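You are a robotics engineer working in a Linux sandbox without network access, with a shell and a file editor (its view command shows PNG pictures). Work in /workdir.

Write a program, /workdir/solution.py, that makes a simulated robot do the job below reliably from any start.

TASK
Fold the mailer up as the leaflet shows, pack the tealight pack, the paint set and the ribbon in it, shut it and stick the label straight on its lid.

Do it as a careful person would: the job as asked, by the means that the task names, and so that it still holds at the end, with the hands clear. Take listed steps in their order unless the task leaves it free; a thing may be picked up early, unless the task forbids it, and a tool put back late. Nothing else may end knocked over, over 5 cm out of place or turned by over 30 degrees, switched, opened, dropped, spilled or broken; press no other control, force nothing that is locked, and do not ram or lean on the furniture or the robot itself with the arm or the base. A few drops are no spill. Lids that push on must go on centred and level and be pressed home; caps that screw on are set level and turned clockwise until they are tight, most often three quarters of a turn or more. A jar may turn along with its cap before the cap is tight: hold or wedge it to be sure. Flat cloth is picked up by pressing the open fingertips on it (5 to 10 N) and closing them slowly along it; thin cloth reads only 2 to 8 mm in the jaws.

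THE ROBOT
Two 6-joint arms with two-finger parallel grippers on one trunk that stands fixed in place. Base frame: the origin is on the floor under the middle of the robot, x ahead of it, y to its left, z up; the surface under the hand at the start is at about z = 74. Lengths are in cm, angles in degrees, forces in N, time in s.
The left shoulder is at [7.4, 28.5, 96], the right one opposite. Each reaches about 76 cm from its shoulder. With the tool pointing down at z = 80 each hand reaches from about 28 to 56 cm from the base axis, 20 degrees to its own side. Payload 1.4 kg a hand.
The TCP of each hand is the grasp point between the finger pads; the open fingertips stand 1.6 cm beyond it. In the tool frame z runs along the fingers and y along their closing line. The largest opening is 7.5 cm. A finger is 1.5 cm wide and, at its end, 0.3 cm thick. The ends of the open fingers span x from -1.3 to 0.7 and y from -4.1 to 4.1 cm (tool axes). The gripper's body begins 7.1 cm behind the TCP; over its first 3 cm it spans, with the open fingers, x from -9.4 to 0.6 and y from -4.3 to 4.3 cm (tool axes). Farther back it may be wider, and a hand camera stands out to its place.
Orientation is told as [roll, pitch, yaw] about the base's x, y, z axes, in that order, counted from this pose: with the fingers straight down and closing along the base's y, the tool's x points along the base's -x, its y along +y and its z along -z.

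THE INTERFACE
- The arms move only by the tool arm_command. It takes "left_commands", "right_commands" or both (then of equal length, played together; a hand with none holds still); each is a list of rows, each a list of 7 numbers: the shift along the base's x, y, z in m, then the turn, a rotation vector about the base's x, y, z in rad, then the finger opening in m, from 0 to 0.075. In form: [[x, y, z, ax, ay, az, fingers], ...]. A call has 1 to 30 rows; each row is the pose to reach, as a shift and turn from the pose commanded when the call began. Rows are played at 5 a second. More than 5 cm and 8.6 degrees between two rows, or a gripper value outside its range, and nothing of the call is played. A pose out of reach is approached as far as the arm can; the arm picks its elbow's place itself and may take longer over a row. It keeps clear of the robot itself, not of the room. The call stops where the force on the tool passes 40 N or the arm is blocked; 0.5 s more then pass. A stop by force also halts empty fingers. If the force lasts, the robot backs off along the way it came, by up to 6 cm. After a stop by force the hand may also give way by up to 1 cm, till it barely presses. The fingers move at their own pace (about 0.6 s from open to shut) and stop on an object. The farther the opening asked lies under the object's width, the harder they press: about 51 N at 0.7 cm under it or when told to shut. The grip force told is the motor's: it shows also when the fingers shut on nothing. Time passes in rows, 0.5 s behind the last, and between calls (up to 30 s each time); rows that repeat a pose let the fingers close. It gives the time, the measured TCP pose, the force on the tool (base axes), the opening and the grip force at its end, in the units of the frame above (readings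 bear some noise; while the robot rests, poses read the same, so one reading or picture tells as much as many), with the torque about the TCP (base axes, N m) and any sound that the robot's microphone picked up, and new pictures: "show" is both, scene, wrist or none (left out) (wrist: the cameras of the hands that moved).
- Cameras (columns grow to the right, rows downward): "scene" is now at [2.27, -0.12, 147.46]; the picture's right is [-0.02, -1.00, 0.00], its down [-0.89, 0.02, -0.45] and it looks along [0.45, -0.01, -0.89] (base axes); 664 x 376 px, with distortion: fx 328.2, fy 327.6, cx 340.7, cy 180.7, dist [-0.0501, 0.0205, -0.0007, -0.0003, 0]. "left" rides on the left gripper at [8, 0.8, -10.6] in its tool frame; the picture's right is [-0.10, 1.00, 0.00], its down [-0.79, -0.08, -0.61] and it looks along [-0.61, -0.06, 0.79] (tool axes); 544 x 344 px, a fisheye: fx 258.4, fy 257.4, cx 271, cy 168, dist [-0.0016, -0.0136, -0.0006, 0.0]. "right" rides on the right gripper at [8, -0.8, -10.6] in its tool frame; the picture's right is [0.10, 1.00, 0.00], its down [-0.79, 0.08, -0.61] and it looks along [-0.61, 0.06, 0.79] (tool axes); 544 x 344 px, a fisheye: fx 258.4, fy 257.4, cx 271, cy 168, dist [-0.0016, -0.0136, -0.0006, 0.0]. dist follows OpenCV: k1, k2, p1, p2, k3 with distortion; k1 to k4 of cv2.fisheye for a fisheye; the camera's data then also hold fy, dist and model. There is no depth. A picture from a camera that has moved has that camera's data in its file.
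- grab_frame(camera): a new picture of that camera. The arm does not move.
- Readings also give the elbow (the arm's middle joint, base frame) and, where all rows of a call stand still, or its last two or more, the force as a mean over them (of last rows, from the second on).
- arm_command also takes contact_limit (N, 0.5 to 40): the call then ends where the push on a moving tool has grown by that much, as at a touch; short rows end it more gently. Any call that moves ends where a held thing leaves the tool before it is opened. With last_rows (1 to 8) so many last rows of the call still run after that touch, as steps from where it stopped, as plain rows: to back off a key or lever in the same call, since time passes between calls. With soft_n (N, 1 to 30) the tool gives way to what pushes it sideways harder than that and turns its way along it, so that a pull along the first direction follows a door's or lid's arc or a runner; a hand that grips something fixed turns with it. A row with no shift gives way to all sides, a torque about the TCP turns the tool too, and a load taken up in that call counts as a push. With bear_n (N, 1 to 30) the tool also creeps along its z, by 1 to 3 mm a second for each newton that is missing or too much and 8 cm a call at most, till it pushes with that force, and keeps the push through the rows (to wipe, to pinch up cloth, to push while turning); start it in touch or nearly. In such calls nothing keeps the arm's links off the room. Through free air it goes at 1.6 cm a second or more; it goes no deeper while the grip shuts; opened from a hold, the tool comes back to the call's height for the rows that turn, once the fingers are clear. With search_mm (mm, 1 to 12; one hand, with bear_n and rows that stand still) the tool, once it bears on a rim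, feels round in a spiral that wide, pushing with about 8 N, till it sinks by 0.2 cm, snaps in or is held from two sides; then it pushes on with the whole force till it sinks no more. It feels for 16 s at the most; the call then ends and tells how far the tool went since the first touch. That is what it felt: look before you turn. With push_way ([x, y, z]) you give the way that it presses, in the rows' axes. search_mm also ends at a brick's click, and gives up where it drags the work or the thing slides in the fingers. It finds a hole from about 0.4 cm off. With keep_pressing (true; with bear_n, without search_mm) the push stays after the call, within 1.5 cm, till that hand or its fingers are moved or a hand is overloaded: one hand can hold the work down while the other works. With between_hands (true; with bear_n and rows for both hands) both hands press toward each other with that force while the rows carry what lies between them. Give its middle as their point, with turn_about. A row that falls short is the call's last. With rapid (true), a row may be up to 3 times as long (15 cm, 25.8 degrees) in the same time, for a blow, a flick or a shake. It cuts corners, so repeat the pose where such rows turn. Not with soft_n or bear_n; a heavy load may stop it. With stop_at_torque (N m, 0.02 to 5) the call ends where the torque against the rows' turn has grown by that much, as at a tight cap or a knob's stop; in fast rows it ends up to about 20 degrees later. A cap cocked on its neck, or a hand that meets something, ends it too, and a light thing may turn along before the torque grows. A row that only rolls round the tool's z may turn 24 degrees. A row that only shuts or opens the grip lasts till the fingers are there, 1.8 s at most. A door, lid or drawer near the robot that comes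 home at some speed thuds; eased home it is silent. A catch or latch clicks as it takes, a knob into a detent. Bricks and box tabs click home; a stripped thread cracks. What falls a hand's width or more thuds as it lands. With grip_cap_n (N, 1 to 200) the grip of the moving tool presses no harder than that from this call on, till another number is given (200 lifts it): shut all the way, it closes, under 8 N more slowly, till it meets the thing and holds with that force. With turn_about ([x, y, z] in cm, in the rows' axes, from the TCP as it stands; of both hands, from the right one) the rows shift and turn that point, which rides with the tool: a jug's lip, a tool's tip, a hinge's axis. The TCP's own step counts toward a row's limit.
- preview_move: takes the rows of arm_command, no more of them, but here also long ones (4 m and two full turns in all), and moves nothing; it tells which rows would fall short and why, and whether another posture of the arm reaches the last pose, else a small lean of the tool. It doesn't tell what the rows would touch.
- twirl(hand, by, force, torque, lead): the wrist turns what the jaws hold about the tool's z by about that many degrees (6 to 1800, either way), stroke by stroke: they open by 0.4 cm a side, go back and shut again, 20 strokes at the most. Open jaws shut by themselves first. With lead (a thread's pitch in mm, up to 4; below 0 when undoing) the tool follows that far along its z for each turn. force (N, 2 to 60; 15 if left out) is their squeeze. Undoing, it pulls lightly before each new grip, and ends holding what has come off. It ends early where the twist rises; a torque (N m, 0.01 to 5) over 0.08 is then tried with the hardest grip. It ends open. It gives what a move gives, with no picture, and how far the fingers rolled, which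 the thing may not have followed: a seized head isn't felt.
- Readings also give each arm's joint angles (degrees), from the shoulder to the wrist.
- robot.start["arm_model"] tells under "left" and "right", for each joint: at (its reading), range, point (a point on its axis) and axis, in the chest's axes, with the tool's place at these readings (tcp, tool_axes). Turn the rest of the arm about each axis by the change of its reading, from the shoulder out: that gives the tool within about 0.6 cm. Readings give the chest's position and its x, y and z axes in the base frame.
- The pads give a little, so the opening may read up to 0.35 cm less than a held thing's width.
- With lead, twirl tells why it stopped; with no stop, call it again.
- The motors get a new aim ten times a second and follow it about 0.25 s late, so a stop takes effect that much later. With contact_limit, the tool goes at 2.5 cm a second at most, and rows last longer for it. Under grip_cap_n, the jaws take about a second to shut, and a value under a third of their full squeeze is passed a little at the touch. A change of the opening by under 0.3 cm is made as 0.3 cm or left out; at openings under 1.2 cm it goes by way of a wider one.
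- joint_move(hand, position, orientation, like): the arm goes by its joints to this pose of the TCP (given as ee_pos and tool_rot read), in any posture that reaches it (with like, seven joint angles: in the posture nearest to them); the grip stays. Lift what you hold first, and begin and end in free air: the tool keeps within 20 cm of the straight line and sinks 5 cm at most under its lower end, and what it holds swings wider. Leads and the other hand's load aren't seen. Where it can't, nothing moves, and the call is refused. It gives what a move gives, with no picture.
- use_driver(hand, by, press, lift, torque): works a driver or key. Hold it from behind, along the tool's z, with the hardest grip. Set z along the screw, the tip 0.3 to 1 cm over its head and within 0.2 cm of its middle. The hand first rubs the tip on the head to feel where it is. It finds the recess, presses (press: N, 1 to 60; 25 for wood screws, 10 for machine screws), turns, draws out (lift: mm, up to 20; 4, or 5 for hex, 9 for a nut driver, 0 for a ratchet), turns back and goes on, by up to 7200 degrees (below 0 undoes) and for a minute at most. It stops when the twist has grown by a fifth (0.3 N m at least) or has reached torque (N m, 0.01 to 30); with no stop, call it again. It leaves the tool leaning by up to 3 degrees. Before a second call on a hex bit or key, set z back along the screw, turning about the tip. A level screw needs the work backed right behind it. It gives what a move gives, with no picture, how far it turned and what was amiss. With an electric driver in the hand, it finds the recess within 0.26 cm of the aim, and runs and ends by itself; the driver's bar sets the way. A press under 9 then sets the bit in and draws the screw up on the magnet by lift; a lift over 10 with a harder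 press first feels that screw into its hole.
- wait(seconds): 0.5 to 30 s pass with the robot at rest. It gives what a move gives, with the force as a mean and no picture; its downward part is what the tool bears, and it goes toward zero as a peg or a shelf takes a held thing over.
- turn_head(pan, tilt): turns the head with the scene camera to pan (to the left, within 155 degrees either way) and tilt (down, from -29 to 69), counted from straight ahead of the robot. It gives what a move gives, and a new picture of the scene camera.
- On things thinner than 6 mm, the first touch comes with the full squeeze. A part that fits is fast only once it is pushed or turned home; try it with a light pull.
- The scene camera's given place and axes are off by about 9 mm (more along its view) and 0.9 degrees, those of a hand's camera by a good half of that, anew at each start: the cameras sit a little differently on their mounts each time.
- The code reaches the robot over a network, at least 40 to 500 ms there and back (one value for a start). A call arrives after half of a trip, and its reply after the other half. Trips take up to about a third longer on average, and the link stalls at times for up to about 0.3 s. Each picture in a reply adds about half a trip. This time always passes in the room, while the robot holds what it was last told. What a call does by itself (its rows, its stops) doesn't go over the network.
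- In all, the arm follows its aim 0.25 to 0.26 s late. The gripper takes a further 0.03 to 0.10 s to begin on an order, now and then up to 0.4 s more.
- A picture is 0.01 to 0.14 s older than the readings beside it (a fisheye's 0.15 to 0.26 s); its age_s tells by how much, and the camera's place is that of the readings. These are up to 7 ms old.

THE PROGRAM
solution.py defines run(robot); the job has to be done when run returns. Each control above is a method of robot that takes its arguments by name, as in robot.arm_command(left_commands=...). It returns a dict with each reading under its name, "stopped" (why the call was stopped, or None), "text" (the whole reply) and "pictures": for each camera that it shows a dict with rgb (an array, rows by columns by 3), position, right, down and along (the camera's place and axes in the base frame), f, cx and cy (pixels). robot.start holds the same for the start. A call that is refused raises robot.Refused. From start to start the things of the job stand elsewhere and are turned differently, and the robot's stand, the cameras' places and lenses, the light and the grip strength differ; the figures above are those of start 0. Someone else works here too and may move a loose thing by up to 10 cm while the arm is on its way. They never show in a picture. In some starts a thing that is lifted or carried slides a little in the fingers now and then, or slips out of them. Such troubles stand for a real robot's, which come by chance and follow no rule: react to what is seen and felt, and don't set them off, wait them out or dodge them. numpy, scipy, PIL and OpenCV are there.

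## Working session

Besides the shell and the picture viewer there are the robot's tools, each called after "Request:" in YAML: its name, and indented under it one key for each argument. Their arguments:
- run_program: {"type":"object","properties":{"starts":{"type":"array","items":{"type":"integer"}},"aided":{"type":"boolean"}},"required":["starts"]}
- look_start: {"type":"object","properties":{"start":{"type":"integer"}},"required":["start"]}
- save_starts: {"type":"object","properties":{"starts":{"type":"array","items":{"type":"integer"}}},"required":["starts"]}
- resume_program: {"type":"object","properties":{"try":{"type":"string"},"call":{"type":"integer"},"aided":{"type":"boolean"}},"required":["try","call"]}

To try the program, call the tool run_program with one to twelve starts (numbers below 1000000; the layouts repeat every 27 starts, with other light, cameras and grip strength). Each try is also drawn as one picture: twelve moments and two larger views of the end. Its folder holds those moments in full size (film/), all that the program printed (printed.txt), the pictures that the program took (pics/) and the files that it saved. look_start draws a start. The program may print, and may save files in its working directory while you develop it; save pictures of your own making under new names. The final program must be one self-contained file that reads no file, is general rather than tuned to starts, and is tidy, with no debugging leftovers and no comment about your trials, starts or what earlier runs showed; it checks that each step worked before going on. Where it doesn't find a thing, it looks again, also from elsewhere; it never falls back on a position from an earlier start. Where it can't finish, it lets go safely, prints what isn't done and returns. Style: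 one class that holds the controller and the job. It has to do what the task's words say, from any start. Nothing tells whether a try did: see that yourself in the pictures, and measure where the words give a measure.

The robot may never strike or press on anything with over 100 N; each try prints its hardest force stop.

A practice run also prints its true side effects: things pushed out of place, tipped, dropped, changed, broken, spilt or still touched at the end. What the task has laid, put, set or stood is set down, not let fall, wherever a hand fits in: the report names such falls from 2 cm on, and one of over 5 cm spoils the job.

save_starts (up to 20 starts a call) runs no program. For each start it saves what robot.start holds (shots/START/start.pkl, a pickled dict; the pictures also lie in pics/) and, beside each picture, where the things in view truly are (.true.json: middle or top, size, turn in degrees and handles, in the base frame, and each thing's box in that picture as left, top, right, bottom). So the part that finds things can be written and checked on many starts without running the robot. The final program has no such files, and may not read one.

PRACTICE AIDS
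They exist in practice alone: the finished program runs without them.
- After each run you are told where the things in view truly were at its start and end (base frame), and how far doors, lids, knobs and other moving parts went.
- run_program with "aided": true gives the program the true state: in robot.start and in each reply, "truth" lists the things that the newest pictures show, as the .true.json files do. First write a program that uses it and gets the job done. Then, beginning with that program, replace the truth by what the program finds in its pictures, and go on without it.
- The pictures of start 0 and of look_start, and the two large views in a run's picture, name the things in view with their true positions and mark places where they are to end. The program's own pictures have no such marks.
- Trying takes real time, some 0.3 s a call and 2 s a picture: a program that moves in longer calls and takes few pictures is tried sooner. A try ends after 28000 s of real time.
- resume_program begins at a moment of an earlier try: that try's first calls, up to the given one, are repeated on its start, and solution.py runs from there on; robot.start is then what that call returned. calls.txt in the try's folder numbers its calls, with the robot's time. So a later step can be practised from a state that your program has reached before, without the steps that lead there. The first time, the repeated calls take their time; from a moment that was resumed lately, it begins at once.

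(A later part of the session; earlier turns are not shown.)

Request:
run_program:
  starts: [121,124,130,127,108,109,111,112,113,114,115,116]
  aided: true

```text
start 121: the program ran to its end; ended at 368 s after 312 calls; force stops 0; side effects: none; picture: runs/120_start121/film.png
truly, at the start (base frame, cm): mailer middle [46.1, -4.3, 74.1], turned -62.0 degrees; tealight pack middle [59.0, -33.1, 75.9], turned -121.0 degrees; mailer inside top [46.4, -4.1, 74.3], turned -62.0 degrees; paint set middle [66.4, -38.2, 75.9], turned -128.0 degrees; ribbon middle [73.8, -43.3, 75.8], turned -125.0 degrees; label middle [54.5, 36.0, 81.5], turned -90.0 degrees; mailer left front ear middle [32.8, 2.2, 74.1], turned to -0.0 degrees (shut 90.0, open 0.0); mailer left wall top middle [38.3, 10.2, 74.1], turned to 0.0 degrees (shut 90.0, open 0.0); mailer left inner wall middle [36.6, 13.3, 74.1], turned to 0.0 degrees (shut 90.0, open 0.0); mailer left outer wall middle [39.9, 7.2, 74.1], turned to -0.0 degrees (shut 90.0, open 0.0); mailer front wall middle [38.3, -8.4, 74.1], turned to 0.0 degrees (shut 90.0, open 0.0); mailer left back ear middle [48.0, 10.4, 74.1], turned to 0.0 degrees (shut 90.0, open 0.0); mailer right front ear middle [44.1, -19.0, 74.1], turned to -0.0 degrees (shut 90.0, open 0.0); mailer back wall middle [53.8, -0.1, 74.1], turned to -0.0 degrees (shut 90.0, open 0.0); mailer right outer wall middle [52.2, -15.7, 74.1], turned to -0.0 degrees (shut 90.0, open 0.0); mailer right wall top middle [53.9, -18.8, 74.1], turned to 0.0 degrees (shut 90.0, open 0.0)
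truly, at the end (base frame, cm): mailer middle [39.2, -0.3, 74.1], turned -90.0 degrees; tealight pack middle [59.0, -33.1, 75.9], turned -121.0 degrees; mailer inside top [39.6, -0.3, 74.3], turned -90.0 degrees; paint set middle [66.4, -38.2, 75.9], turned -128.0 degrees; ribbon middle [73.8, -43.3, 75.8], turned -125.0 degrees; label middle [54.5, 36.0, 81.5], turned -90.0 degrees; mailer right wall top middle [39.2, -9.8, 80.5], turned to 90.1 degrees (shut 90.0, open 0.0); mailer right inner wall middle [39.2, -9.4, 77.4], turned to 89.2 degrees (shut 90.0, open 0.0); mailer right outer wall middle [39.2, -10.1, 77.3], turned to 89.5 degrees (shut 90.0, open 0.0); mailer right front ear middle [36.0, -9.8, 77.2], turned to 89.5 degrees (shut 90.0, open 0.0); mailer right lid wing middle [46.5, -11.3, 85.8], turned to -2.7 degrees (shut 90.0, open 0.0); mailer right back ear middle [42.4, -9.8, 77.2], turned to 89.5 degrees (shut 90.0, open 0.0); mailer lid middle [46.4, -0.3, 85.8], turned to -13.7 degrees (shut 90.0, open 0.0); mailer front wall middle [33.5, -0.3, 77.3], turned to 89.0 degrees (shut 90.0, open 0.0); mailer back wall middle [44.9, -0.3, 77.3], turned to 88.9 degrees (shut 90.0, open 0.0); mailer tuck flap middle [48.5, -0.3, 93.8], turned to 1.2 degrees (shut 90.0, open 0.0)
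truly, parts that move: mailer left front ear turns from 90 (shut) to 0 (open) degrees: -0 at the start, -0.5 to 172 on the way, 89.5 at the end; mailer left wall top turns from 90 (shut) to 0 (open) degrees: 0 at the start, 0 to 98.3 on the way, 90.8 at the end; mailer left inner wall turns from 90 (shut) to 0 (open) degrees: 0 at the start, 0 to 106.3 on the way, 88.6 at the end; mailer left outer wall turns from 90 (shut) to 0 (open) degrees: -0 at the start, -0 to 90.4 on the way, 89.5 at the end; mailer front wall turns from 90 (shut) to 0 (open) degrees: 0 at the start, 0 to 116.3 on the way, 89 at the end; mailer left back ear turns from 90 (shut) to 0 (open) degrees: 0 at the start, -39.2 to 169 on the way, 89.5 at the end; mailer right front ear turns from 90 (shut) to 0 (open) degrees: -0 at the start, -0 to 170 on the way, 89.5 at the end; mailer back wall turns from 90 (shut) to 0 (open) degrees: -0 at the start, -0.2 to 161.1 on the way, 88.9 at the end

start 124: the program ran to its end; ended at 446 s after 385 calls; force stops 0; side effects: none; picture: runs/120_start124/film.png
truly, at the start (base frame, cm): mailer middle [33.9, -1.7, 74.1], turned -78.0 degrees; tealight pack middle [29.7, -47.9, 75.9], turned -9.0 degrees; mailer inside top [34.3, -1.7, 74.3], turned -78.0 degrees; paint set middle [31.5, -39.1, 75.9], turned -16.0 degrees; ribbon middle [33.3, -30.3, 75.8], turned -12.0 degrees; label middle [39.2, 37.9, 81.5], turned -86.0 degrees; mailer left front ear middle [23.0, 8.2, 74.1], turned to -0.0 degrees (shut 90.0, open 0.0); mailer front wall middle [25.3, -3.5, 74.1], turned to 0.0 degrees (shut 90.0, open 0.0); mailer left outer wall middle [31.3, 11.0, 74.1], turned to -0.0 degrees (shut 90.0, open 0.0); mailer right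 inner wall middle [38.0, -21.2, 74.1], turned to 0.0 degrees (shut 90.0, open 0.0); mailer left wall top middle [30.6, 14.4, 74.1], turned to 0.0 degrees (shut 90.0, open 0.0); mailer right front ear middle [27.9, -15.3, 74.1], turned to -0.0 degrees (shut 90.0, open 0.0); mailer right wall top middle [37.3, -17.9, 74.1], turned to 0.0 degrees (shut 90.0, open 0.0); project board middle [31.5, -39.1, 74.4], turned -12.0 degrees; mailer right outer wall middle [36.6, -14.5, 74.1], turned to -0.0 degrees (shut 90.0, open 0.0); mailer left inner wall middle [29.9, 17.7, 74.1], turned to 0.0 degrees (shut 90.0, open 0.0)
truly, at the end (base frame, cm): mailer middle [39.1, -3.9, 74.1], turned -91.0 degrees; tealight pack middle [29.7, -47.9, 75.9], turned -9.0 degrees; mailer inside top [39.5, -3.9, 74.3], turned -91.0 degrees; paint set middle [31.5, -39.1, 75.9], turned -16.0 degrees; ribbon middle [33.3, -30.3, 75.8], turned -12.0 degrees; label middle [39.2, 37.9, 81.5], turned -86.0 degrees; mailer right wall top middle [38.9, -13.4, 80.5], turned to 89.6 degrees (shut 90.0, open 0.0); mailer right inner wall middle [38.9, -13.0, 77.4], turned to 89.8 degrees (shut 90.0, open 0.0); mailer right outer wall middle [38.9, -13.7, 77.3], turned to 89.6 degrees (shut 90.0, open 0.0); mailer right front ear middle [35.7, -13.3, 77.2], turned to 89.5 degrees (shut 90.0, open 0.0); mailer right lid wing middle [45.9, -15.1, 85.8], turned to -2.7 degrees (shut 90.0, open 0.0); mailer right back ear middle [42.0, -13.5, 77.1], turned to 89.5 degrees (shut 90.0, open 0.0); mailer lid middle [46.0, -4.1, 85.8], turned to -14.7 degrees (shut 90.0, open 0.0); mailer front wall middle [33.4, -3.8, 77.3], turned to 89.2 degrees (shut 90.0, open 0.0); mailer back wall middle [44.7,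 -4.0, 77.3], turned to 90.8 degrees (shut 90.0, open 0.0); mailer tuck flap middle [47.9, -4.1, 93.8], turned to 1.4 degrees (shut 90.0, open 0.0)
truly, parts that move: mailer left front ear turns from 90 (shut) to 0 (open) degrees: -0 at the start, -0.5 to 170.2 on the way, 89.5 at the end; mailer front wall turns from 90 (shut) to 0 (open) degrees: 0 at the start, 0 to 117.6 on the way, 89.2 at the end; mailer left outer wall turns from 90 (shut) to 0 (open) degrees: -0 at the start, -0 to 90.3 on the way, 89.6 at the end; mailer right inner wall turns from 90 (shut) to 0 (open) degrees: 0 at the start, 0 to 111.1 on the way, 89.8 at the end; mailer left wall top turns from 90 (shut) to 0 (open) degrees: 0 at the start, 0 to 97.9 on the way, 90.9 at the end; mailer right front ear turns from 90 (shut) to 0 (open) degrees: -0 at the start, -0 to 170.1 on the way, 89.5 at the end; mailer right wall top turns from 90 (shut) to 0 (open) degrees: 0 at the start, 0 to 97.7 on the way, 89.6 at the end; mailer right outer wall turns from 90 (shut) to 0 (open) degrees: -0 at the start, -0 to 90.4 on the way, 89.6 at the end

start 130: the program ran to its end; ended at 409 s after 355 calls; force stops 0; side effects: none; picture: runs/120_start130/film.png
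truly, at the start (base frame, cm): mailer middle [35.7, -5.8, 74.1], turned -96.0 degrees; tealight pack middle [65.2, -32.5, 75.9], turned 87.0 degrees; mailer inside top [36.1, -5.8, 74.3], turned -96.0 degrees; paint set middle [56.2, -31.5, 75.9], turned 80.0 degrees; ribbon middle [47.3, -30.5, 75.8], turned 84.0 degrees; label middle [44.5, 36.0, 81.5], turned -90.0 degrees; mailer left front ear middle [28.2, 7.0, 74.1], turned to -0.0 degrees (shut 90.0, open 0.0); mailer front wall middle [27.0, -4.9, 74.1], turned to 0.0 degrees (shut 90.0, open 0.0); mailer left outer wall middle [37.0, 7.2, 74.1], turned to -0.0 degrees (shut 90.0, open 0.0); mailer left wall top middle [37.3, 10.7, 74.1], turned to 0.0 degrees (shut 90.0, open 0.0); mailer left inner wall middle [37.6, 14.1, 74.1], turned to 0.0 degrees (shut 90.0, open 0.0); mailer left back ear middle [45.5, 5.3, 74.1], turned to 0.0 degrees (shut 90.0, open 0.0); mailer right front ear middle [25.9, -16.9, 74.1], turned to -0.0 degrees (shut 90.0, open 0.0); mailer back wall middle [44.5, -6.6, 74.1], turned to -0.0 degrees (shut 90.0, open 0.0); mailer right outer wall middle [34.5, -18.7, 74.1], turned to -0.0 degrees (shut 90.0, open 0.0); mailer right wall top middle [34.1, -22.2, 74.1], turned to 0.0 degrees (shut 90.0, open 0.0)
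truly, at the end (base frame, cm): mailer middle [39.8, 1.5, 74.1], turned -91.0 degrees; tealight pack middle [65.2, -32.5, 75.9], turned 87.0 degrees; mailer inside top [40.2, 1.5, 74.3], turned -91.0 degrees; paint set middle [56.3, -31.5, 75.9], turned 80.0 degrees; ribbon middle [47.3, -30.5, 75.8], turned 84.0 degrees; label middle [44.5, 36.0, 81.5], turned -90.0 degrees; mailer right wall top middle [39.7, -8.0, 80.4], turned to 91.4 degrees (shut 90.0, open 0.0); mailer right inner wall middle [39.7, -7.7, 77.3], turned to 88.0 degrees (shut 90.0, open 0.0); mailer right outer wall middle [39.7, -8.4, 77.3], turned to 89.6 degrees (shut 90.0, open 0.0); mailer right front ear middle [36.5, -8.0, 77.2], turned to 89.5 degrees (shut 90.0, open 0.0); mailer right lid wing middle [46.6, -9.6, 85.8], turned to -2.8 degrees (shut 90.0, open 0.0); mailer right back ear middle [42.8, -8.1, 77.1], turned to 89.5 degrees (shut 90.0, open 0.0); mailer lid middle [46.6, 1.4, 85.8], turned to -13.9 degrees (shut 90.0, open 0.0); mailer front wall middle [34.1, 1.5, 77.3], turned to 89.2 degrees (shut 90.0, open 0.0); mailer back wall middle [45.4, 1.4, 77.3], turned to 90.7 degrees (shut 90.0, open 0.0); mailer tuck flap middle [48.4, 1.4, 93.9], turned to 1.2 degrees (shut 90.0, open 0.0)
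truly, parts that move: mailer left front ear turns from 90 (shut) to 0 (open) degrees: -0 at the start, -0.4 to 170.9 on the way, 89.5 at the end; mailer front wall turns from 90 (shut) to 0 (open) degrees: 0 at the start, 0 to 117.2 on the way, 89.2 at the end; mailer left outer wall turns from 90 (shut) to 0 (open) degrees: -0 at the start, -0 to 90.4 on the way, 89.6 at the end; mailer left wall top turns from 90 (shut) to 0 (open) degrees: 0 at the start, 0 to 97.8 on the way, 90.7 at the end; mailer left inner wall turns from 90 (shut) to 0 (open) degrees: 0 at the start, 0 to 110.9 on the way, 88.6 at the end; mailer left back ear turns from 90 (shut) to 0 (open) degrees: 0 at the start, -40.7 to 171.9 on the way, 89.5 at the end; mailer right front ear turns from 90 (shut) to 0 (open) degrees: -0 at the start, -0 to 170.4 on the way, 89.5 at the end; mailer back wall turns from 90 (shut) to 0 (open) degrees: -0 at the start, -0.5 to 162.1 on the way, 90.7 at the end

start 127: the program ran to its end; ended at 420 s after 377 calls; force stops 0; side effects: none; picture: runs/120_start127/film.png
truly, at the start (base frame, cm): mailer middle [32.4, -11.7, 74.1], turned -71.0 degrees; tealight pack middle [30.7, -48.8, 75.9], turned -56.0 degrees; mailer inside top [32.8, -11.6, 74.3], turned -71.0 degrees; paint set middle [38.4, -44.1, 75.9], turned -63.0 degrees; ribbon middle [46.1, -39.4, 75.8], turned -59.0 degrees; label middle [39.2, 31.0, 81.5], turned -88.0 degrees; mailer left front ear middle [20.2, -3.3, 74.1], turned to -0.0 degrees (shut 90.0, open 0.0); mailer left outer wall middle [28.1, 0.5, 74.1], turned to -0.0 degrees (shut 90.0, open 0.0); mailer front wall middle [24.1, -14.6, 74.1], turned to 0.0 degrees (shut 90.0, open 0.0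); mailer left wall top middle [26.9, 3.8, 74.1], turned to 0.0 degrees (shut 90.0, open 0.0); mailer left inner wall middle [25.8, 7.1, 74.1], turned to 0.0 degrees (shut 90.0, open 0.0); mailer left back ear middle [36.6, 2.5, 74.1], turned to 0.0 degrees (shut 90.0, open 0.0); mailer back wall middle [40.7, -8.8, 74.1], turned to -0.0 degrees (shut 90.0, open 0.0); mailer right front ear middle [28.2, -25.9, 74.1], turned to -0.0 degrees (shut 90.0, open 0.0); mailer right outer wall middle [36.7, -24.0, 74.1], turned to -0.0 degrees (shut 90.0, open 0.0); mailer right wall top middle [37.9, -27.3, 74.1], turned to 0.0 degrees (shut 90.0, open 0.0)
truly, at the end (base frame, cm): mailer middle [39.3, -9.8, 74.1], turned -91.0 degrees; tealight pack middle [30.7, -48.8, 75.9], turned -56.0 degrees; mailer inside top [39.7, -9.8, 74.3], turned -91.0 degrees; paint set middle [38.4, -44.1, 75.9], turned -63.0 degrees; ribbon middle [46.1, -39.4, 75.8], turned -59.0 degrees; label middle [39.2, 31.0, 81.5], turned -88.0 degrees; mailer right wall top middle [39.1, -19.3, 80.5], turned to 90.1 degrees (shut 90.0, open 0.0); mailer right inner wall middle [39.1, -18.9, 77.4], turned to 89.3 degrees (shut 90.0, open 0.0); mailer right outer wall middle [39.1, -19.7, 77.3], turned to 89.6 degrees (shut 90.0, open 0.0); mailer right lid wing middle [46.0, -21.0, 85.8], turned to -2.5 degrees (shut 90.0, open 0.0); mailer right front ear middle [35.9, -19.2, 77.2], turned to 89.5 degrees (shut 90.0, open 0.0); mailer right back ear middle [42.2, -19.4, 77.1], turned to 89.5 degrees (shut 90.0, open 0.0); mailer lid middle [46.2, -10.0, 85.8], turned to -14.3 degrees (shut 90.0, open 0.0); mailer front wall middle [33.7, -9.7, 77.3], turned to 89.2 degrees (shut 90.0, open 0.0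); mailer back wall middle [45.0, -10.0, 77.3], turned to 90.7 degrees (shut 90.0, open 0.0); mailer tuck flap middle [48.1, -10.0, 93.8], turned to 1.4 degrees (shut 90.0, open 0.0)
truly, parts that move: mailer left front ear turns from 90 (shut) to 0 (open) degrees: -0 at the start, -0.4 to 172 on the way, 89.5 at the end; mailer left outer wall turns from 90 (shut) to 0 (open) degrees: -0 at the start, -0 to 90.4 on the way, 89.6 at the end; mailer front wall turns from 90 (shut) to 0 (open) degrees: 0 at the start, 0 to 117.8 on the way, 89.2 at the end; mailer left wall top turns from 90 (shut) to 0 (open) degrees: 0 at the start, -0.7 to 97.8 on the way, 90.9 at the end; mailer left inner wall turns from 90 (shut) to 0 (open) degrees: 0 at the start, -0.5 to 109.2 on the way, 88.5 at the end; mailer left back ear turns from 90 (shut) to 0 (open) degrees: 0 at the start, -41.3 to 171.7 on the way, 89.5 at the end; mailer back wall turns from 90 (shut) to 0 (open) degrees: -0 at the start, -0.2 to 162.3 on the way, 90.7 at the end; mailer right front ear turns from 90 (shut) to 0 (open) degrees: -0 at the start, -0 to 170.7 on the way, 89.5 at the end

start 108: the program ran to its end; ended at 474 s after 357 calls; force stops 0; side effects: none; picture: runs/120_start108/film.png
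truly, at the start (base frame, cm): mailer middle [35.5, 4.3, 74.1], turned -86.0 degrees; tealight pack middle [34.2, -44.4, 75.9], turned -28.0 degrees; mailer inside top [35.9, 4.3, 74.3], turned -86.0 degrees; paint set middle [38.8, -36.7, 75.9], turned -35.0 degrees; ribbon middle [43.3, -28.9, 75.8], turned -31.0 degrees; label middle [44.5, 41.0, 81.5], turned -90.0 degrees; mailer right inner wall middle [36.8, -15.6, 74.1], turned to 0.0 degrees (shut 90.0, open 0.0); mailer right wall top middle [36.6, -12.2, 74.1], turned to 0.0 degrees (shut 90.0, open 0.0); mailer right outer wall middle [36.4, -8.7, 74.1], turned to -0.0 degrees (shut 90.0, open 0.0); mailer right front ear middle [27.7, -8.3, 74.1], turned to -0.0 degrees (shut 90.0, open 0.0); mailer right back ear middle [45.0, -7.1, 74.1], turned to 0.0 degrees (shut 90.0, open 0.0); project board middle [38.8, -36.7, 74.4], turned -31.0 degrees; label feeder middle [49.5, 41.0, 77.7], turned -90.0 degrees; mailer left inner wall middle [34.2, 24.1, 74.1], turned to 0.0 degrees (shut 90.0, open 0.0); mailer right lid wing middle [53.7, -5.6, 74.1], turned to 0.0 degrees (shut 90.0, open 0.0); mailer front wall middle [26.8, 3.7, 74.1], turned to 0.0 degrees (shut 90.0, open 0.0)
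truly, at the end (base frame, cm): mailer middle [40.0, 1.3, 74.1], turned -92.0 degrees; tealight pack middle [34.2, -44.4, 75.9], turned -28.0 degrees; mailer inside top [40.4, 1.3, 74.3], turned -92.0 degrees; paint set middle [38.8, -36.7, 75.9], turned -35.0 degrees; ribbon middle [43.3, -28.9, 75.8], turned -31.0 degrees; label middle [44.5, 41.0, 81.5], turned -90.0 degrees; mailer right wall top middle [39.6, -8.2, 80.5], turned to 89.8 degrees (shut 90.0, open 0.0); mailer right inner wall middle [39.7, -7.8, 77.4], turned to 89.6 degrees (shut 90.0, open 0.0); mailer right outer wall middle [39.6, -8.5, 77.3], turned to 89.6 degrees (shut 90.0, open 0.0); mailer right front ear middle [36.5, -8.1, 77.2], turned to 89.5 degrees (shut 90.0, open 0.0); mailer right lid wing middle [46.6, -9.9, 85.8], turned to -2.4 degrees (shut 90.0, open 0.0); mailer right back ear middle [42.8, -8.3, 77.1], turned to 89.5 degrees (shut 90.0, open 0.0); mailer lid middle [46.9, 1.1, 85.8], turned to -15.0 degrees (shut 90.0, open 0.0); mailer front wall middle [34.3, 1.5, 77.3], turned to 89.2 degrees (shut 90.0, open 0.0); mailer back wall middle [45.6, 1.2, 77.3], turned to 90.6 degrees (shut 90.0, open 0.0); mailer tuck flap middle [48.9, 1.0, 93.8], turned to 1.3 degrees (shut 90.0, open 0.0)
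truly, parts that move: mailer right inner wall turns from 90 (shut) to 0 (open) degrees: 0 at the start, 0 to 111.1 on the way, 89.6 at the end; mailer right wall top turns from 90 (shut) to 0 (open) degrees: 0 at the start, 0 to 97.7 on the way, 89.8 at the end; mailer right outer wall turns from 90 (shut) to 0 (open) degrees: -0 at the start, -1.4 to 90.4 on the way, 89.6 at the end; mailer right front ear turns from 90 (shut) to 0 (open) degrees: -0 at the start, -0 to 169.3 on the way, 89.5 at the end; mailer right back ear turns from 90 (shut) to 0 (open) degrees: 0 at the start, -77.6 to 163.8 on the way, 89.5 at the end; mailer left inner wall turns from 90 (shut) to 0 (open) degrees: 0 at the start, 0 to 111.2 on the way, 87.7 at the end; mailer right lid wing turns from 90 (shut) to 0 (open) degrees: 0 at the start, -16.7 to 24.5 on the way, -2.4 at the end; mailer front wall turns from 90 (shut) to 0 (open) degrees: 0 at the start, 0 to 115.2 on the way, 89.2 at the end

start 109: the program ran to its end; ended at 382 s after 338 calls; force stops 0; side effects: none; picture: runs/120_start109/film.png
truly, at the start (base frame, cm): mailer middle [35.9, -2.0, 74.1], turned -92.0 degrees; tealight pack middle [41.2, -49.8, 75.9], turned 4.0 degrees; mailer inside top [36.3, -2.0, 74.3], turned -92.0 degrees; paint set middle [40.9, -40.8, 75.9], turned -3.0 degrees; ribbon middle [40.7, -31.8, 75.8], turned 1.0 degrees; label middle [44.5, 36.0, 81.5], turned -90.0 degrees; mailer front wall middle [27.2, -1.7, 74.1], turned to 0.0 degrees (shut 90.0, open 0.0); mailer left front ear middle [27.7, 10.3, 74.1], turned to -0.0 degrees (shut 90.0, open 0.0); mailer right front ear middle [26.9, -13.7, 74.1], turned to -0.0 degrees (shut 90.0, open 0.0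); mailer left outer wall middle [36.4, 11.0, 74.1], turned to -0.0 degrees (shut 90.0, open 0.0); mailer right outer wall middle [35.5, -15.0, 74.1], turned to -0.0 degrees (shut 90.0, open 0.0); mailer left wall top middle [36.5, 14.5, 74.1], turned to 0.0 degrees (shut 90.0, open 0.0); mailer back wall middle [44.7, -2.3, 74.1], turned to -0.0 degrees (shut 90.0, open 0.0); mailer right wall top middle [35.4, -18.5, 74.1], turned to 0.0 degrees (shut 90.0, open 0.0); mailer left back ear middle [45.0, 9.7, 74.1], turned to 0.0 degrees (shut 90.0, open 0.0); mailer left inner wall middle [36.6, 17.9, 74.1], turned to 0.0 degrees (shut 90.0, open 0.0)
truly, at the end (base frame, cm): mailer middle [40.1, -0.8, 74.1], turned -89.0 degrees; tealight pack middle [41.2, -49.8, 75.9], turned 4.0 degrees; mailer inside top [40.5, -0.8, 74.3], turned -89.0 degrees; paint set middle [40.9, -40.8, 75.9], turned -3.0 degrees; ribbon middle [40.7, -31.8, 75.8], turned 1.0 degrees; label middle [44.5, 36.0, 81.5], turned -90.0 degrees; mailer right wall top middle [40.2, -10.4, 80.5], turned to 90.3 degrees (shut 90.0, open 0.0); mailer right inner wall middle [40.2, -10.0, 77.3], turned to 89.0 degrees (shut 90.0, open 0.0); mailer right front ear middle [37.0, -10.4, 77.2], turned to 89.5 degrees (shut 90.0, open 0.0); mailer right outer wall middle [40.2, -10.7, 77.3], turned to 89.6 degrees (shut 90.0, open 0.0); mailer right lid wing middle [47.2, -11.8, 85.8], turned to -2.5 degrees (shut 90.0, open 0.0); mailer right back ear middle [43.3, -10.3, 77.1], turned to 89.5 degrees (shut 90.0, open 0.0); mailer lid middle [46.9, -0.7, 85.8], turned to -14.0 degrees (shut 90.0, open 0.0); mailer front wall middle [34.4, -0.9, 77.3], turned to 89.2 degrees (shut 90.0, open 0.0);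 mailer back wall middle [45.7, -0.8, 77.3], turned to 90.7 degrees (shut 90.0, open 0.0); mailer tuck flap middle [48.8, -0.7, 93.9], turned to 1.0 degrees (shut 90.0, open 0.0)
truly, parts that move: mailer front wall turns from 90 (shut) to 0 (open) degrees: 0 at the start, 0 to 114.7 on the way, 89.2 at the end; mailer left front ear turns from 90 (shut) to 0 (open) degrees: -0 at the start, -0.5 to 170.6 on the way, 89.5 at the end; mailer right front ear turns from 90 (shut) to 0 (open) degrees: -0 at the start, -0 to 170.3 on the way, 89.5 at the end; mailer left outer wall turns from 90 (shut) to 0 (open) degrees: -0 at the start, -0 to 90.4 on the way, 89.6 at the end; mailer right outer wall turns from 90 (shut) to 0 (open) degrees: -0 at the start, -0 to 90.4 on the way, 89.6 at the end; mailer left wall top turns from 90 (shut) to 0 (open) degrees: 0 at the start, 0 to 97.9 on the way, 90.5 at the end; mailer back wall turns from 90 (shut) to 0 (open) degrees: -0 at the start, -0.2 to 162.2 on the way, 90.7 at the end; mailer right wall top turns from 90 (shut) to 0 (open) degrees: 0 at the start, 0 to 97.7 on the way, 90.3 at the end

start 111: the program ran to its end; ended at 598 s after 473 calls; force stops 0; side effects: none; picture: runs/120_start111/film.png
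truly, at the start (base frame, cm): mailer middle [40.9, -13.1, 74.1], turned -109.0 degrees; tealight pack middle [53.2, -40.7, 75.9], turned 104.0 degrees; mailer inside top [41.3, -13.2, 74.3], turned -109.0 degrees; paint set middle [44.3, -42.4, 75.9], turned 97.0 degrees; ribbon middle [35.5, -44.1, 75.8], turned 101.0 degrees; label middle [49.5, 31.0, 81.5], turned -90.0 degrees; mailer left front ear middle [36.8, 1.1, 74.1], turned to -0.0 degrees (shut 90.0, open 0.0); mailer front wall middle [32.7, -10.2, 74.1], turned to 0.0 degrees (shut 90.0, open 0.0); mailer left outer wall middle [45.3, -0.8, 74.1], turned to -0.0 degrees (shut 90.0, open 0.0); mailer left wall top middle [46.4, 2.5, 74.1], turned to 0.0 degrees (shut 90.0, open 0.0); mailer left inner wall middle [47.6, 5.7, 74.1], turned to 0.0 degrees (shut 90.0, open 0.0); mailer right front ear middle [28.8, -21.5, 74.1], turned to -0.0 degrees (shut 90.0, open 0.0); mailer left back ear middle [53.1, -4.6, 74.1], turned to 0.0 degrees (shut 90.0, open 0.0); project board middle [44.3, -42.4, 74.4], turned 101.0 degrees; mailer back wall middle [49.3, -16.0, 74.1], turned to -0.0 degrees (shut 90.0, open 0.0); mailer right outer wall middle [36.6, -25.3, 74.1], turned to -0.0 degrees (shut 90.0, open 0.0)
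truly, at the end (base frame, cm): mailer middle [40.1, -4.8, 74.1], turned -91.0 degrees; tealight pack middle [53.2, -40.7, 75.9], turned 104.0 degrees; mailer inside top [40.5, -4.8, 74.3], turned -91.0 degrees; paint set middle [44.3, -42.4, 75.9], turned 97.0 degrees; ribbon middle [35.5, -44.1, 75.8], turned 101.0 degrees; label middle [49.5, 31.0, 81.5], turned -90.0 degrees; mailer right wall top middle [40.0, -14.3, 80.4], turned to 90.6 degrees (shut 90.0, open 0.0); mailer right inner wall middle [40.0, -13.9, 77.3], turned to 88.8 degrees (shut 90.0, open 0.0); mailer right outer wall middle [40.0, -14.6, 77.3], turned to 89.6 degrees (shut 90.0, open 0.0); mailer right front ear middle [36.8, -14.3, 77.2], turned to 89.5 degrees (shut 90.0, open 0.0); mailer right lid wing middle [47.2, -15.9, 85.8], turned to -2.3 degrees (shut 90.0, open 0.0); mailer right back ear middle [43.2, -14.4, 77.2], turned to 89.5 degrees (shut 90.0, open 0.0); mailer lid middle [47.3, -4.9, 85.8], turned to -13.7 degrees (shut 90.0, open 0.0); mailer front wall middle [34.4, -4.7, 77.3], turned to 89.0 degrees (shut 90.0, open 0.0); mailer back wall middle [45.8, -4.9, 77.3], turned to 89.0 degrees (shut 90.0, open 0.0); mailer tuck flap middle [49.3, -4.9, 93.8], turned to 1.1 degrees (shut 90.0, open 0.0)
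truly, parts that move: mailer left front ear turns from 90 (shut) to 0 (open) degrees: -0 at the start, -0.4 to 170.5 on the way, 89.5 at the end; mailer front wall turns from 90 (shut) to 0 (open) degrees: 0 at the start, 0 to 116.9 on the way, 89 at the end; mailer left outer wall turns from 90 (shut) to 0 (open) degrees: -0 at the start, -0 to 90.3 on the way, 89.6 at the end; mailer left wall top turns from 90 (shut) to 0 (open) degrees: 0 at the start, 0 to 97.8 on the way, 90.8 at the end; mailer left inner wall turns from 90 (shut) to 0 (open) degrees: 0 at the start, 0 to 105.4 on the way, 88.6 at the end; mailer right front ear turns from 90 (shut) to 0 (open) degrees: -0 at the start, -0 to 170.5 on the way, 89.5 at the end; mailer left back ear turns from 90 (shut) to 0 (open) degrees: 0 at the start, -38.9 to 171.9 on the way, 89.5 at the end; mailer back wall turns from 90 (shut) to 0 (open) degrees: -0 at the start, -0.2 to 161.5 on the way, 89 at the end
Trying to raise the front wall: the front wall's edge can't be lifted.

start 112: the program ran to its end; ended at 461 s after 346 calls; force stops 0; side effects: none; picture: runs/120_start112/film.png
truly, at the start (base frame, cm): mailer middle [34.2, 2.3, 74.1], turned -89.0 degrees; tealight pack middle [30.3, -36.1, 75.9], turned -77.0 degrees; mailer inside top [34.6, 2.3, 74.3], turned -89.0 degrees; paint set middle [39.2, -34.6, 75.9], turned -84.0 degrees; ribbon middle [48.1, -33.1, 75.8], turned -80.0 degrees; label middle [39.5, 36.0, 81.5], turned -90.0 degrees; mailer front wall middle [25.5, 2.2, 74.1], turned to 0.0 degrees (shut 90.0, open 0.0); mailer right inner wall middle [34.4, -17.6, 74.1], turned to 0.0 degrees (shut 90.0, open 0.0); mailer right wall top middle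 [34.4, -14.2, 74.1], turned to 0.0 degrees (shut 90.0, open 0.0); mailer right front ear middle [25.7, -9.8, 74.1], turned to -0.0 degrees (shut 90.0, open 0.0); mailer right outer wall middle [34.4, -10.7, 74.1], turned to -0.0 degrees (shut 90.0, open 0.0); mailer left front ear middle [25.5, 14.2, 74.1], turned to -0.0 degrees (shut 90.0, open 0.0); mailer left outer wall middle [34.1, 15.3, 74.1], turned to -0.0 degrees (shut 90.0, open 0.0); mailer back wall middle [43.1, 2.4, 74.1], turned to -0.0 degrees (shut 90.0, open 0.0); mailer left wall top middle [34.1, 18.8, 74.1], turned to 0.0 degrees (shut 90.0, open 0.0); mailer right back ear middle [43.0, -9.6, 74.1], turned to 0.0 degrees (shut 90.0, open 0.0)
truly, at the end (base frame, cm): mailer middle [39.2, -2.3, 74.1], turned -91.0 degrees; tealight pack middle [30.3, -36.1, 75.9], turned -77.0 degrees; mailer inside top [39.6, -2.4, 74.3], turned -91.0 degrees; paint set middle [39.2, -34.6, 75.9], turned -84.0 degrees; ribbon middle [48.1, -33.1, 75.8], turned -80.0 degrees; label middle [39.5, 36.0, 81.5], turned -90.0 degrees; mailer right wall top middle [38.9, -11.9, 80.4], turned to 90.9 degrees (shut 90.0, open 0.0); mailer right inner wall middle [38.9, -11.5, 77.3], turned to 88.4 degrees (shut 90.0, open 0.0); mailer right outer wall middle [38.9, -12.2, 77.3], turned to 89.6 degrees (shut 90.0, open 0.0); mailer right front ear middle [35.7, -11.8, 77.2], turned to 89.7 degrees (shut 90.0, open 0.0); mailer right lid wing middle [45.8, -13.5, 85.8], turned to -2.5 degrees (shut 90.0, open 0.0); mailer right back ear middle [42.0, -11.9, 77.1], turned to 89.5 degrees (shut 90.0, open 0.0); mailer lid middle [45.9, -2.5, 85.8], turned to -13.5 degrees (shut 90.0, open 0.0); mailer front wall middle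 [33.5, -2.2, 77.3], turned to 89.2 degrees (shut 90.0, open 0.0); mailer back wall middle [44.8, -2.5, 77.3], turned to 90.7 degrees (shut 90.0, open 0.0); mailer tuck flap middle [47.7, -2.6, 93.9], turned to 1.4 degrees (shut 90.0, open 0.0)
truly, parts that move: mailer front wall turns from 90 (shut) to 0 (open) degrees: 0 at the start, 0 to 116.2 on the way, 89.2 at the end; mailer right inner wall turns from 90 (shut) to 0 (open) degrees: 0 at the start, 0 to 111.2 on the way, 88.4 at the end; mailer right wall top turns from 90 (shut) to 0 (open) degrees: 0 at the start, 0 to 97.7 on the way, 90.9 at the end; mailer right front ear turns from 90 (shut) to 0 (open) degrees: -0 at the start, -0 to 170.5 on the way, 89.7 at the end; mailer right outer wall turns from 90 (shut) to 0 (open) degrees: -0 at the start, -0 to 90.3 on the way, 89.6 at the end; mailer left front ear turns from 90 (shut) to 0 (open) degrees: -0 at the start, -0.3 to 170.7 on the way, 89.5 at the end; mailer left outer wall turns from 90 (shut) to 0 (open) degrees: -0 at the start, -0 to 90.4 on the way, 89.6 at the end; mailer back wall turns from 90 (shut) to 0 (open) degrees: -0 at the start, -0.2 to 161.8 on the way, 90.7 at the end

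start 113: the program ran to its end; ended at 418 s after 325 calls; force stops 0; side effects: none; picture: runs/120_start113/film.png
truly, at the start (base frame, cm): mailer middle [42.6, -3.6, 74.1], turned -86.0 degrees; tealight pack middle [42.2, -40.5, 75.9], turned -73.0 degrees; mailer inside top [43.0, -3.6, 74.3], turned -86.0 degrees; paint set middle [50.9, -38.3, 75.9], turned -80.0 degrees; ribbon middle [59.6, -36.1, 75.8], turned -76.0 degrees; label middle [54.5, 31.0, 81.5], turned -90.0 degrees; mailer left inner wall middle [41.0, 16.3, 74.1], turned to 0.0 degrees (shut 90.0, open 0.0); label feeder middle [59.5, 31.0, 77.7], turned -90.0 degrees; mailer left wall top middle [41.3, 12.8, 74.1], turned to 0.0 degrees (shut 90.0, open 0.0); mailer left front ear middle [33.0, 7.7, 74.1], turned to -0.0 degrees (shut 90.0, open 0.0); mailer left outer wall middle [41.6, 9.4, 74.1], turned to -0.0 degrees (shut 90.0, open 0.0); mailer left back ear middle [50.3, 9.0, 74.1], turned to 0.0 degrees (shut 90.0, open 0.0); project board middle [50.9, -38.3, 74.4], turned -76.0 degrees
truly, at the end (base frame, cm): mailer middle [39.6, -3.9, 74.1], turned -91.0 degrees; tealight pack middle [42.2, -40.5, 75.9], turned -73.0 degrees; mailer inside top [40.0, -3.9, 74.3], turned -91.0 degrees; paint set middle [50.9, -38.3, 75.9], turned -80.0 degrees; ribbon middle [59.6, -36.1, 75.8], turned -76.0 degrees; label middle [54.5, 31.0, 81.5], turned -90.0 degrees; mailer right wall top middle [39.3, -13.4, 80.5], turned to 90.1 degrees (shut 90.0, open 0.0); mailer right inner wall middle [39.3, -13.0, 77.4], turned to 89.3 degrees (shut 90.0, open 0.0); mailer right outer wall middle [39.3, -13.7, 77.3], turned to 89.6 degrees (shut 90.0, open 0.0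); mailer right front ear middle [36.1, -13.3, 77.2], turned to 89.5 degrees (shut 90.0, open 0.0); mailer right lid wing middle [46.4, -15.1, 85.8], turned to -2.7 degrees (shut 90.0, open 0.0); mailer right back ear middle [42.4, -13.5, 77.1], turned to 89.5 degrees (shut 90.0, open 0.0); mailer lid middle [46.5, -4.1, 85.8], turned to -15.4 degrees (shut 90.0, open 0.0); mailer front wall middle [33.9, -3.8, 77.3], turned to 89.2 degrees (shut 90.0, open 0.0); mailer back wall middle [45.2, -4.0, 77.3], turned to 90.7 degrees (shut 90.0, open 0.0); mailer tuck flap middle [48.6, -4.1, 93.8], turned to 1.3 degrees (shut 90.0, open 0.0)
truly, parts that move: mailer left inner wall turns from 90 (shut) to 0 (open) degrees: 0 at the start, 0 to 110.4 on the way, 87.8 at the end; mailer left wall top turns from 90 (shut) to 0 (open) degrees: 0 at the start, 0 to 98.1 on the way, 91.6 at the end; mailer left front ear turns from 90 (shut) to 0 (open) degrees: -0 at the start, -0.5 to 172 on the way, 89.5 at the end; mailer left outer wall turns from 90 (shut) to 0 (open) degrees: -0 at the start, -0 to 90.4 on the way, 89.6 at the end; mailer left back ear turns from 90 (shut) to 0 (open) degrees: 0 at the start, -42.5 to 172 on the way, 89.5 at the end; mailer right inner wall turns from 90 (shut) to 0 (open) degrees: 0 at the start, 0 to 111 on the way, 89.3 at the end; mailer right wall top turns from 90 (shut) to 0 (open) degrees: 0 at the start, 0 to 97.9 on the way, 90.1 at the end; mailer right front ear turns from 90 (shut) to 0 (open) degrees: -0 at the start, -0 to 169.8 on the way, 89.5 at the end

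start 114: the program ran to its end; ended at 539 s after 351 calls; force stops 0; side effects: none; picture: runs/120_start114/film.png
truly, at the start (base frame, cm): mailer middle [35.7, 2.1, 74.1], turned -117.0 degrees; tealight pack middle [39.4, -42.3, 75.9], turned -12.0 degrees; mailer inside top [36.0, 2.0, 74.3], turned -117.0 degrees; paint set middle [41.8, -33.6, 75.9], turned -19.0 degrees; ribbon middle [44.2, -24.9, 75.8], turned -15.0 degrees; label middle [44.5, 41.0, 81.5], turned -90.0 degrees; mailer front wall middle [27.9, 6.2, 74.1], turned to 0.0 degrees (shut 90.0, open 0.0); mailer left front ear middle [33.4, 16.8, 74.1], turned to -0.0 degrees (shut 90.0, open 0.0); mailer right inner wall middle [26.6, -15.6, 74.1], turned to 0.0 degrees (shut 90.0, open 0.0); mailer left outer wall middle [41.6, 13.7, 74.1], turned to -0.0 degrees (shut 90.0, open 0.0); mailer right back ear middle [37.9, -12.5, 74.1], turned to 0.0 degrees (shut 90.0, open 0.0); mailer right wall top middle [28.1, -12.5, 74.1], turned to 0.0 degrees (shut 90.0, open 0.0); mailer right outer wall middle [29.7, -9.4, 74.1], turned to -0.0 degrees (shut 90.0, open 0.0); mailer left wall top middle [43.2, 16.8, 74.1], turned to 0.0 degrees (shut 90.0, open 0.0); project board middle [41.8, -33.6, 74.4], turned -15.0 degrees; mailer right lid wing middle [46.2, -15.7, 74.1], turned to 0.0 degrees (shut 90.0, open 0.0)
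truly, at the end (base frame, cm): mailer middle [39.6, 1.9, 74.1], turned -90.0 degrees; tealight pack middle [39.4, -42.3, 75.9], turned -12.0 degrees; mailer inside top [40.0, 1.9, 74.3], turned -90.0 degrees; paint set middle [41.8, -33.6, 75.9], turned -19.0 degrees; ribbon middle [44.2, -24.9, 75.8], turned -15.0 degrees; label middle [44.5, 41.0, 81.5], turned -90.0 degrees; mailer right wall top middle [39.6, -7.6, 80.5], turned to 89.9 degrees (shut 90.0, open 0.0); mailer right inner wall middle [39.6, -7.2, 77.4], turned to 89.4 degrees (shut 90.0, open 0.0); mailer right outer wall middle [39.6, -8.0, 77.3], turned to 89.6 degrees (shut 90.0, open 0.0); mailer right lid wing middle [46.5, -9.2, 85.8], turned to -2.5 degrees (shut 90.0, open 0.0); mailer right front ear middle [36.4, -7.6, 77.2], turned to 89.5 degrees (shut 90.0, open 0.0); mailer right back ear middle [42.7, -7.6, 77.1], turned to 89.5 degrees (shut 90.0, open 0.0); mailer lid middle [46.5, 1.9, 85.8], turned to -14.5 degrees (shut 90.0, open 0.0); mailer front wall middle [33.9, 1.9, 77.3], turned to 89.2 degrees (shut 90.0, open 0.0); mailer back wall middle [45.2, 1.9, 77.3], turned to 90.7 degrees (shut 90.0, open 0.0); mailer tuck flap middle [48.4, 1.9, 93.8], turned to 1.1 degrees (shut 90.0, open 0.0)
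truly, parts that move: mailer front wall turns from 90 (shut) to 0 (open) degrees: 0 at the start, 0 to 116.7 on the way, 89.2 at the end; mailer left front ear turns from 90 (shut) to 0 (open) degrees: -0 at the start, -0.3 to 170 on the way, 89.5 at the end; mailer right inner wall turns from 90 (shut) to 0 (open) degrees: 0 at the start, 0 to 111.4 on the way, 89.4 at the end; mailer left outer wall turns from 90 (shut) to 0 (open) degrees: -0 at the start, -0 to 90.4 on the way, 89.6 at the end; mailer right back ear turns from 90 (shut) to 0 (open) degrees: 0 at the start, -77.3 to 158.1 on the way, 89.5 at the end; mailer right wall top turns from 90 (shut) to 0 (open) degrees: 0 at the start, 0 to 97.8 on the way, 89.9 at the end; mailer right outer wall turns from 90 (shut) to 0 (open) degrees: -0 at the start, -0 to 90.4 on the way, 89.6 at the end; mailer left wall top turns from 90 (shut) to 0 (open) degrees: 0 at the start, 0 to 97.8 on the way, 90.8 at the end

start 115: the program ran to its end; ended at 516 s after 433 calls; force stops 0; side effects: none; picture: runs/120_start115/film.png
truly, at the start (base frame, cm): mailer middle [33.3, -5.3, 74.1], turned -104.0 degrees; tealight pack middle [56.0, -35.9, 75.9], turned 107.0 degrees; mailer inside top [33.7, -5.4, 74.3], turned -104.0 degrees; paint set middle [47.3, -38.0, 75.9], turned 100.0 degrees; ribbon middle [38.6, -40.1, 75.8], turned 104.0 degrees; label middle [39.5, 31.0, 81.5], turned -90.0 degrees; mailer left front ear middle [27.7, 8.4, 74.1], turned to -0.0 degrees (shut 90.0, open 0.0); mailer front wall middle [24.8, -3.3, 74.1], turned to 0.0 degrees (shut 90.0, open 0.0); mailer right inner wall middle [28.6, -24.7, 74.1], turned to 0.0 degrees (shut 90.0, open 0.0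); mailer left outer wall middle [36.4, 7.3, 74.1], turned to -0.0 degrees (shut 90.0, open 0.0); mailer right wall top middle [29.4, -21.4, 74.1], turned to 0.0 degrees (shut 90.0, open 0.0); mailer right back ear middle [38.9, -19.0, 74.1], turned to 0.0 degrees (shut 90.0, open 0.0); mailer left wall top middle [37.2, 10.7, 74.1], turned to 0.0 degrees (shut 90.0, open 0.0); mailer right outer wall middle [30.3, -18.0, 74.1], turned to -0.0 degrees (shut 90.0, open 0.0); project board middle [47.3, -38.0, 74.4], turned 104.0 degrees; mailer left inner wall middle [38.0, 14.0, 74.1], turned to 0.0 degrees (shut 90.0, open 0.0)
truly, at the end (base frame, cm): mailer middle [39.7, -9.1, 74.1], turned -91.0 degrees; tealight pack middle [56.0, -35.9, 75.9], turned 107.0 degrees; mailer inside top [40.1, -9.1, 74.3], turned -91.0 degrees; paint set middle [47.3, -38.0, 75.9], turned 100.0 degrees; ribbon middle [38.6, -40.1, 75.8], turned 104.0 degrees; label middle [39.5, 31.0, 81.5], turned -90.0 degrees; mailer right wall top middle [39.5, -18.7, 80.4], turned to 90.7 degrees (shut 90.0, open 0.0); mailer right inner wall middle [39.5, -18.3, 77.3], turned to 88.6 degrees (shut 90.0, open 0.0); mailer right outer wall middle [39.5, -19.0, 77.3], turned to 89.6 degrees (shut 90.0, open 0.0); mailer right front ear middle [36.3, -18.6, 77.2], turned to 89.5 degrees (shut 90.0, open 0.0); mailer right lid wing middle [46.5, -20.3, 85.8], turned to -2.5 degrees (shut 90.0, open 0.0); mailer right back ear middle [42.6, -18.7, 77.1], turned to 89.5 degrees (shut 90.0, open 0.0); mailer lid middle [46.6, -9.3, 85.8], turned to -14.3 degrees (shut 90.0, open 0.0); mailer front wall middle [34.0, -9.0, 77.3], turned to 89.2 degrees (shut 90.0, open 0.0); mailer back wall middle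 [45.3, -9.2, 77.3], turned to 90.7 degrees (shut 90.0, open 0.0); mailer tuck flap middle [48.5, -9.3, 93.8], turned to 1.3 degrees (shut 90.0, open 0.0)
truly, parts that move: mailer left front ear turns from 90 (shut) to 0 (open) degrees: -0 at the start, -0.5 to 172 on the way, 89.5 at the end; mailer front wall turns from 90 (shut) to 0 (open) degrees: 0 at the start, 0 to 119.1 on the way, 89.2 at the end; mailer right inner wall turns from 90 (shut) to 0 (open) degrees: 0 at the start, 0 to 107.4 on the way, 88.6 at the end; mailer left outer wall turns from 90 (shut) to 0 (open) degrees: -0 at the start, -0 to 90.4 on the way, 89.6 at the end; mailer right wall top turns from 90 (shut) to 0 (open) degrees: 0 at the start, 0 to 97.9 on the way, 90.7 at the end; mailer right back ear turns from 90 (shut) to 0 (open) degrees: 0 at the start, -77.7 to 164.9 on the way, 89.5 at the end; mailer left wall top turns from 90 (shut) to 0 (open) degrees: 0 at the start, 0 to 97.9 on the way, 90.3 at the end; mailer right outer wall turns from 90 (shut) to 0 (open) degrees: -0 at the start, -0 to 90.3 on the way, 89.6 at the end

start 116: the program ran to its end; ended at 445 s after 377 calls; force stops 0; side effects: none; picture: runs/120_start116/film.png
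truly, at the start (base frame, cm): mailer middle [32.1, -5.1, 74.1], turned -88.0 degrees; tealight pack middle [39.2, -41.3, 75.9], turned -61.0 degrees; mailer inside top [32.5, -5.1, 74.3], turned -88.0 degrees; paint set middle [47.3, -37.4, 75.9], turned -68.0 degrees; ribbon middle [55.4, -33.5, 75.8], turned -64.0 degrees; label middle [39.5, 36.0, 81.5], turned -90.0 degrees; mailer left front ear middle [23.0, 6.6, 74.1], turned to -0.0 degrees (shut 90.0, open 0.0); mailer left outer wall middle [31.7, 7.9, 74.1], turned to -0.0 degrees (shut 90.0, open 0.0); mailer left wall top middle [31.5, 11.4, 74.1], turned to 0.0 degrees (shut 90.0, open 0.0); mailer front wall middle [23.4, -5.4, 74.1], turned to 0.0 degrees (shut 90.0, open 0.0); mailer left inner wall middle [31.4, 14.8, 74.1], turned to 0.0 degrees (shut 90.0, open 0.0); mailer left back ear middle [40.4, 7.2, 74.1], turned to 0.0 degrees (shut 90.0, open 0.0); mailer right inner wall middle [32.9, -25.0, 74.1], turned to 0.0 degrees (shut 90.0, open 0.0); mailer right wall top middle [32.7, -21.5, 74.1], turned to 0.0 degrees (shut 90.0, open 0.0); mailer right outer wall middle [32.6, -18.1, 74.1], turned to -0.0 degrees (shut 90.0, open 0.0); mailer back wall middle [40.9, -4.8, 74.1], turned to -0.0 degrees (shut 90.0, open 0.0)
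truly, at the end (base frame, cm): mailer middle [38.9, -5.4, 74.1], turned -92.0 degrees; tealight pack middle [39.2, -41.3, 75.9], turned -61.0 degrees; mailer inside top [39.3, -5.4, 74.3], turned -92.0 degrees; paint set middle [47.3, -37.4, 75.9], turned -68.0 degrees; ribbon middle [55.4, -33.5, 75.8], turned -64.0 degrees; label middle [39.5, 36.0, 81.5], turned -90.0 degrees; mailer right wall top middle [38.6, -14.9, 80.5], turned to 89.5 degrees (shut 90.0, open 0.0); mailer right inner wall middle [38.6, -14.5, 77.4], turned to 89.8 degrees (shut 90.0, open 0.0); mailer right outer wall middle [38.6, -15.2, 77.3], turned to 89.5 degrees (shut 90.0, open 0.0); mailer right front ear middle [35.4, -14.8, 77.2], turned to 89.5 degrees (shut 90.0, open 0.0); mailer right lid wing middle [45.9, -16.6, 85.7], turned to -2.7 degrees (shut 90.0, open 0.0); mailer right back ear middle [41.8, -15.0, 77.2], turned to 89.5 degrees (shut 90.0, open 0.0); mailer lid middle [46.1, -5.6, 85.7], turned to -14.8 degrees (shut 90.0, open 0.0); mailer front wall middle [33.2, -5.2, 77.3], turned to 89.0 degrees (shut 90.0, open 0.0); mailer back wall middle [44.6, -5.5, 77.3], turned to 89.0 degrees (shut 90.0, open 0.0); mailer tuck flap middle [48.3, -5.7, 93.7], turned to 1.3 degrees (shut 90.0, open 0.0)
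truly, parts that move: mailer left front ear turns from 90 (shut) to 0 (open) degrees: -0 at the start, -0.4 to 171.5 on the way, 89.5 at the end; mailer left outer wall turns from 90 (shut) to 0 (open) degrees: -0 at the start, -0 to 90.4 on the way, 89.6 at the end; mailer left wall top turns from 90 (shut) to 0 (open) degrees: 0 at the start, 0 to 97.9 on the way, 91.6 at the end; mailer front wall turns from 90 (shut) to 0 (open) degrees: 0 at the start, 0 to 117.1 on the way, 89 at the end; mailer left inner wall turns from 90 (shut) to 0 (open) degrees: 0 at the start, 0 to 106.3 on the way, 87.8 at the end; mailer left back ear turns from 90 (shut) to 0 (open) degrees: 0 at the start, -42 to 170.3 on the way, 89.5 at the end; mailer right inner wall turns from 90 (shut) to 0 (open) degrees: 0 at the start, 0 to 111.3 on the way, 89.8 at the end; mailer right wall top turns from 90 (shut) to 0 (open) degrees: 0 at the start, 0 to 97.7 on the way, 89.5 at the end
```

```bash
cd /workdir; grep -h 'FAILED\|TROUBLE' runs/120_*/log.txt | cut -c1-250 | sort | uniq -c; for d in runs/120_*; do echo $d $(grep '== tea' $d/log.txt | cut -c1-50); done
```

```text
     12 FAILED ['run:1889', 'attempt:1770', 'go:1872', 'pack:1444', 'filling:1855', 'filling:1400', 'place_tray:1332'] TypeError("Dev.choose_place() got an unexpected keyword argument 'shoulder'")
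      1 TROUBLE ['fold_front:1109'] RuntimeError("the front wall's edge can't be lifted")
     12 TROUBLE ['pack:1444', 'filling:1855', 'filling:1400', 'place_tray:1332'] TypeError("Dev.choose_place() got an unexpected keyword argument 'shoulder'")
runs/120_start108 == tea call 350 t=465 cpu=24 [39.25 1.7 -1.6 ] l
runs/120_start109 == tea call 331 t=374 cpu=20 [39.2 -1. -0.35] r
runs/120_start111 == tea call 466 t=589 cpu=24 [38.79 -5. -1.43] r
runs/120_start112 == tea call 339 t=451 cpu=24 [38.8 -2.15 -1.59] l
runs/120_start113 == tea call 318 t=409 cpu=19 [39.25 -4. -2.57] r
runs/120_start114 == tea call 344 t=528 cpu=20 [38.8 1.45 -1.16] l
runs/120_start115 == tea call 426 t=508 cpu=27 [39.22 -8.9 -1.66] r
runs/120_start116 == tea call 370 t=438 cpu=27 [39.24 -5.33 -2.22] r
runs/120_start121 == tea call 305 t=361 cpu=19 [39.27 0.07 -0.68] r
runs/120_start124 == tea call 378 t=438 cpu=21 [39.02 -3.99 -1.81] r
runs/120_start127 == tea call 370 t=413 cpu=26 [ 39.39 -10.14 -2.88
runs/120_start130 == tea call 348 t=401 cpu=18 [39.53 1.52 -1.32] r
```

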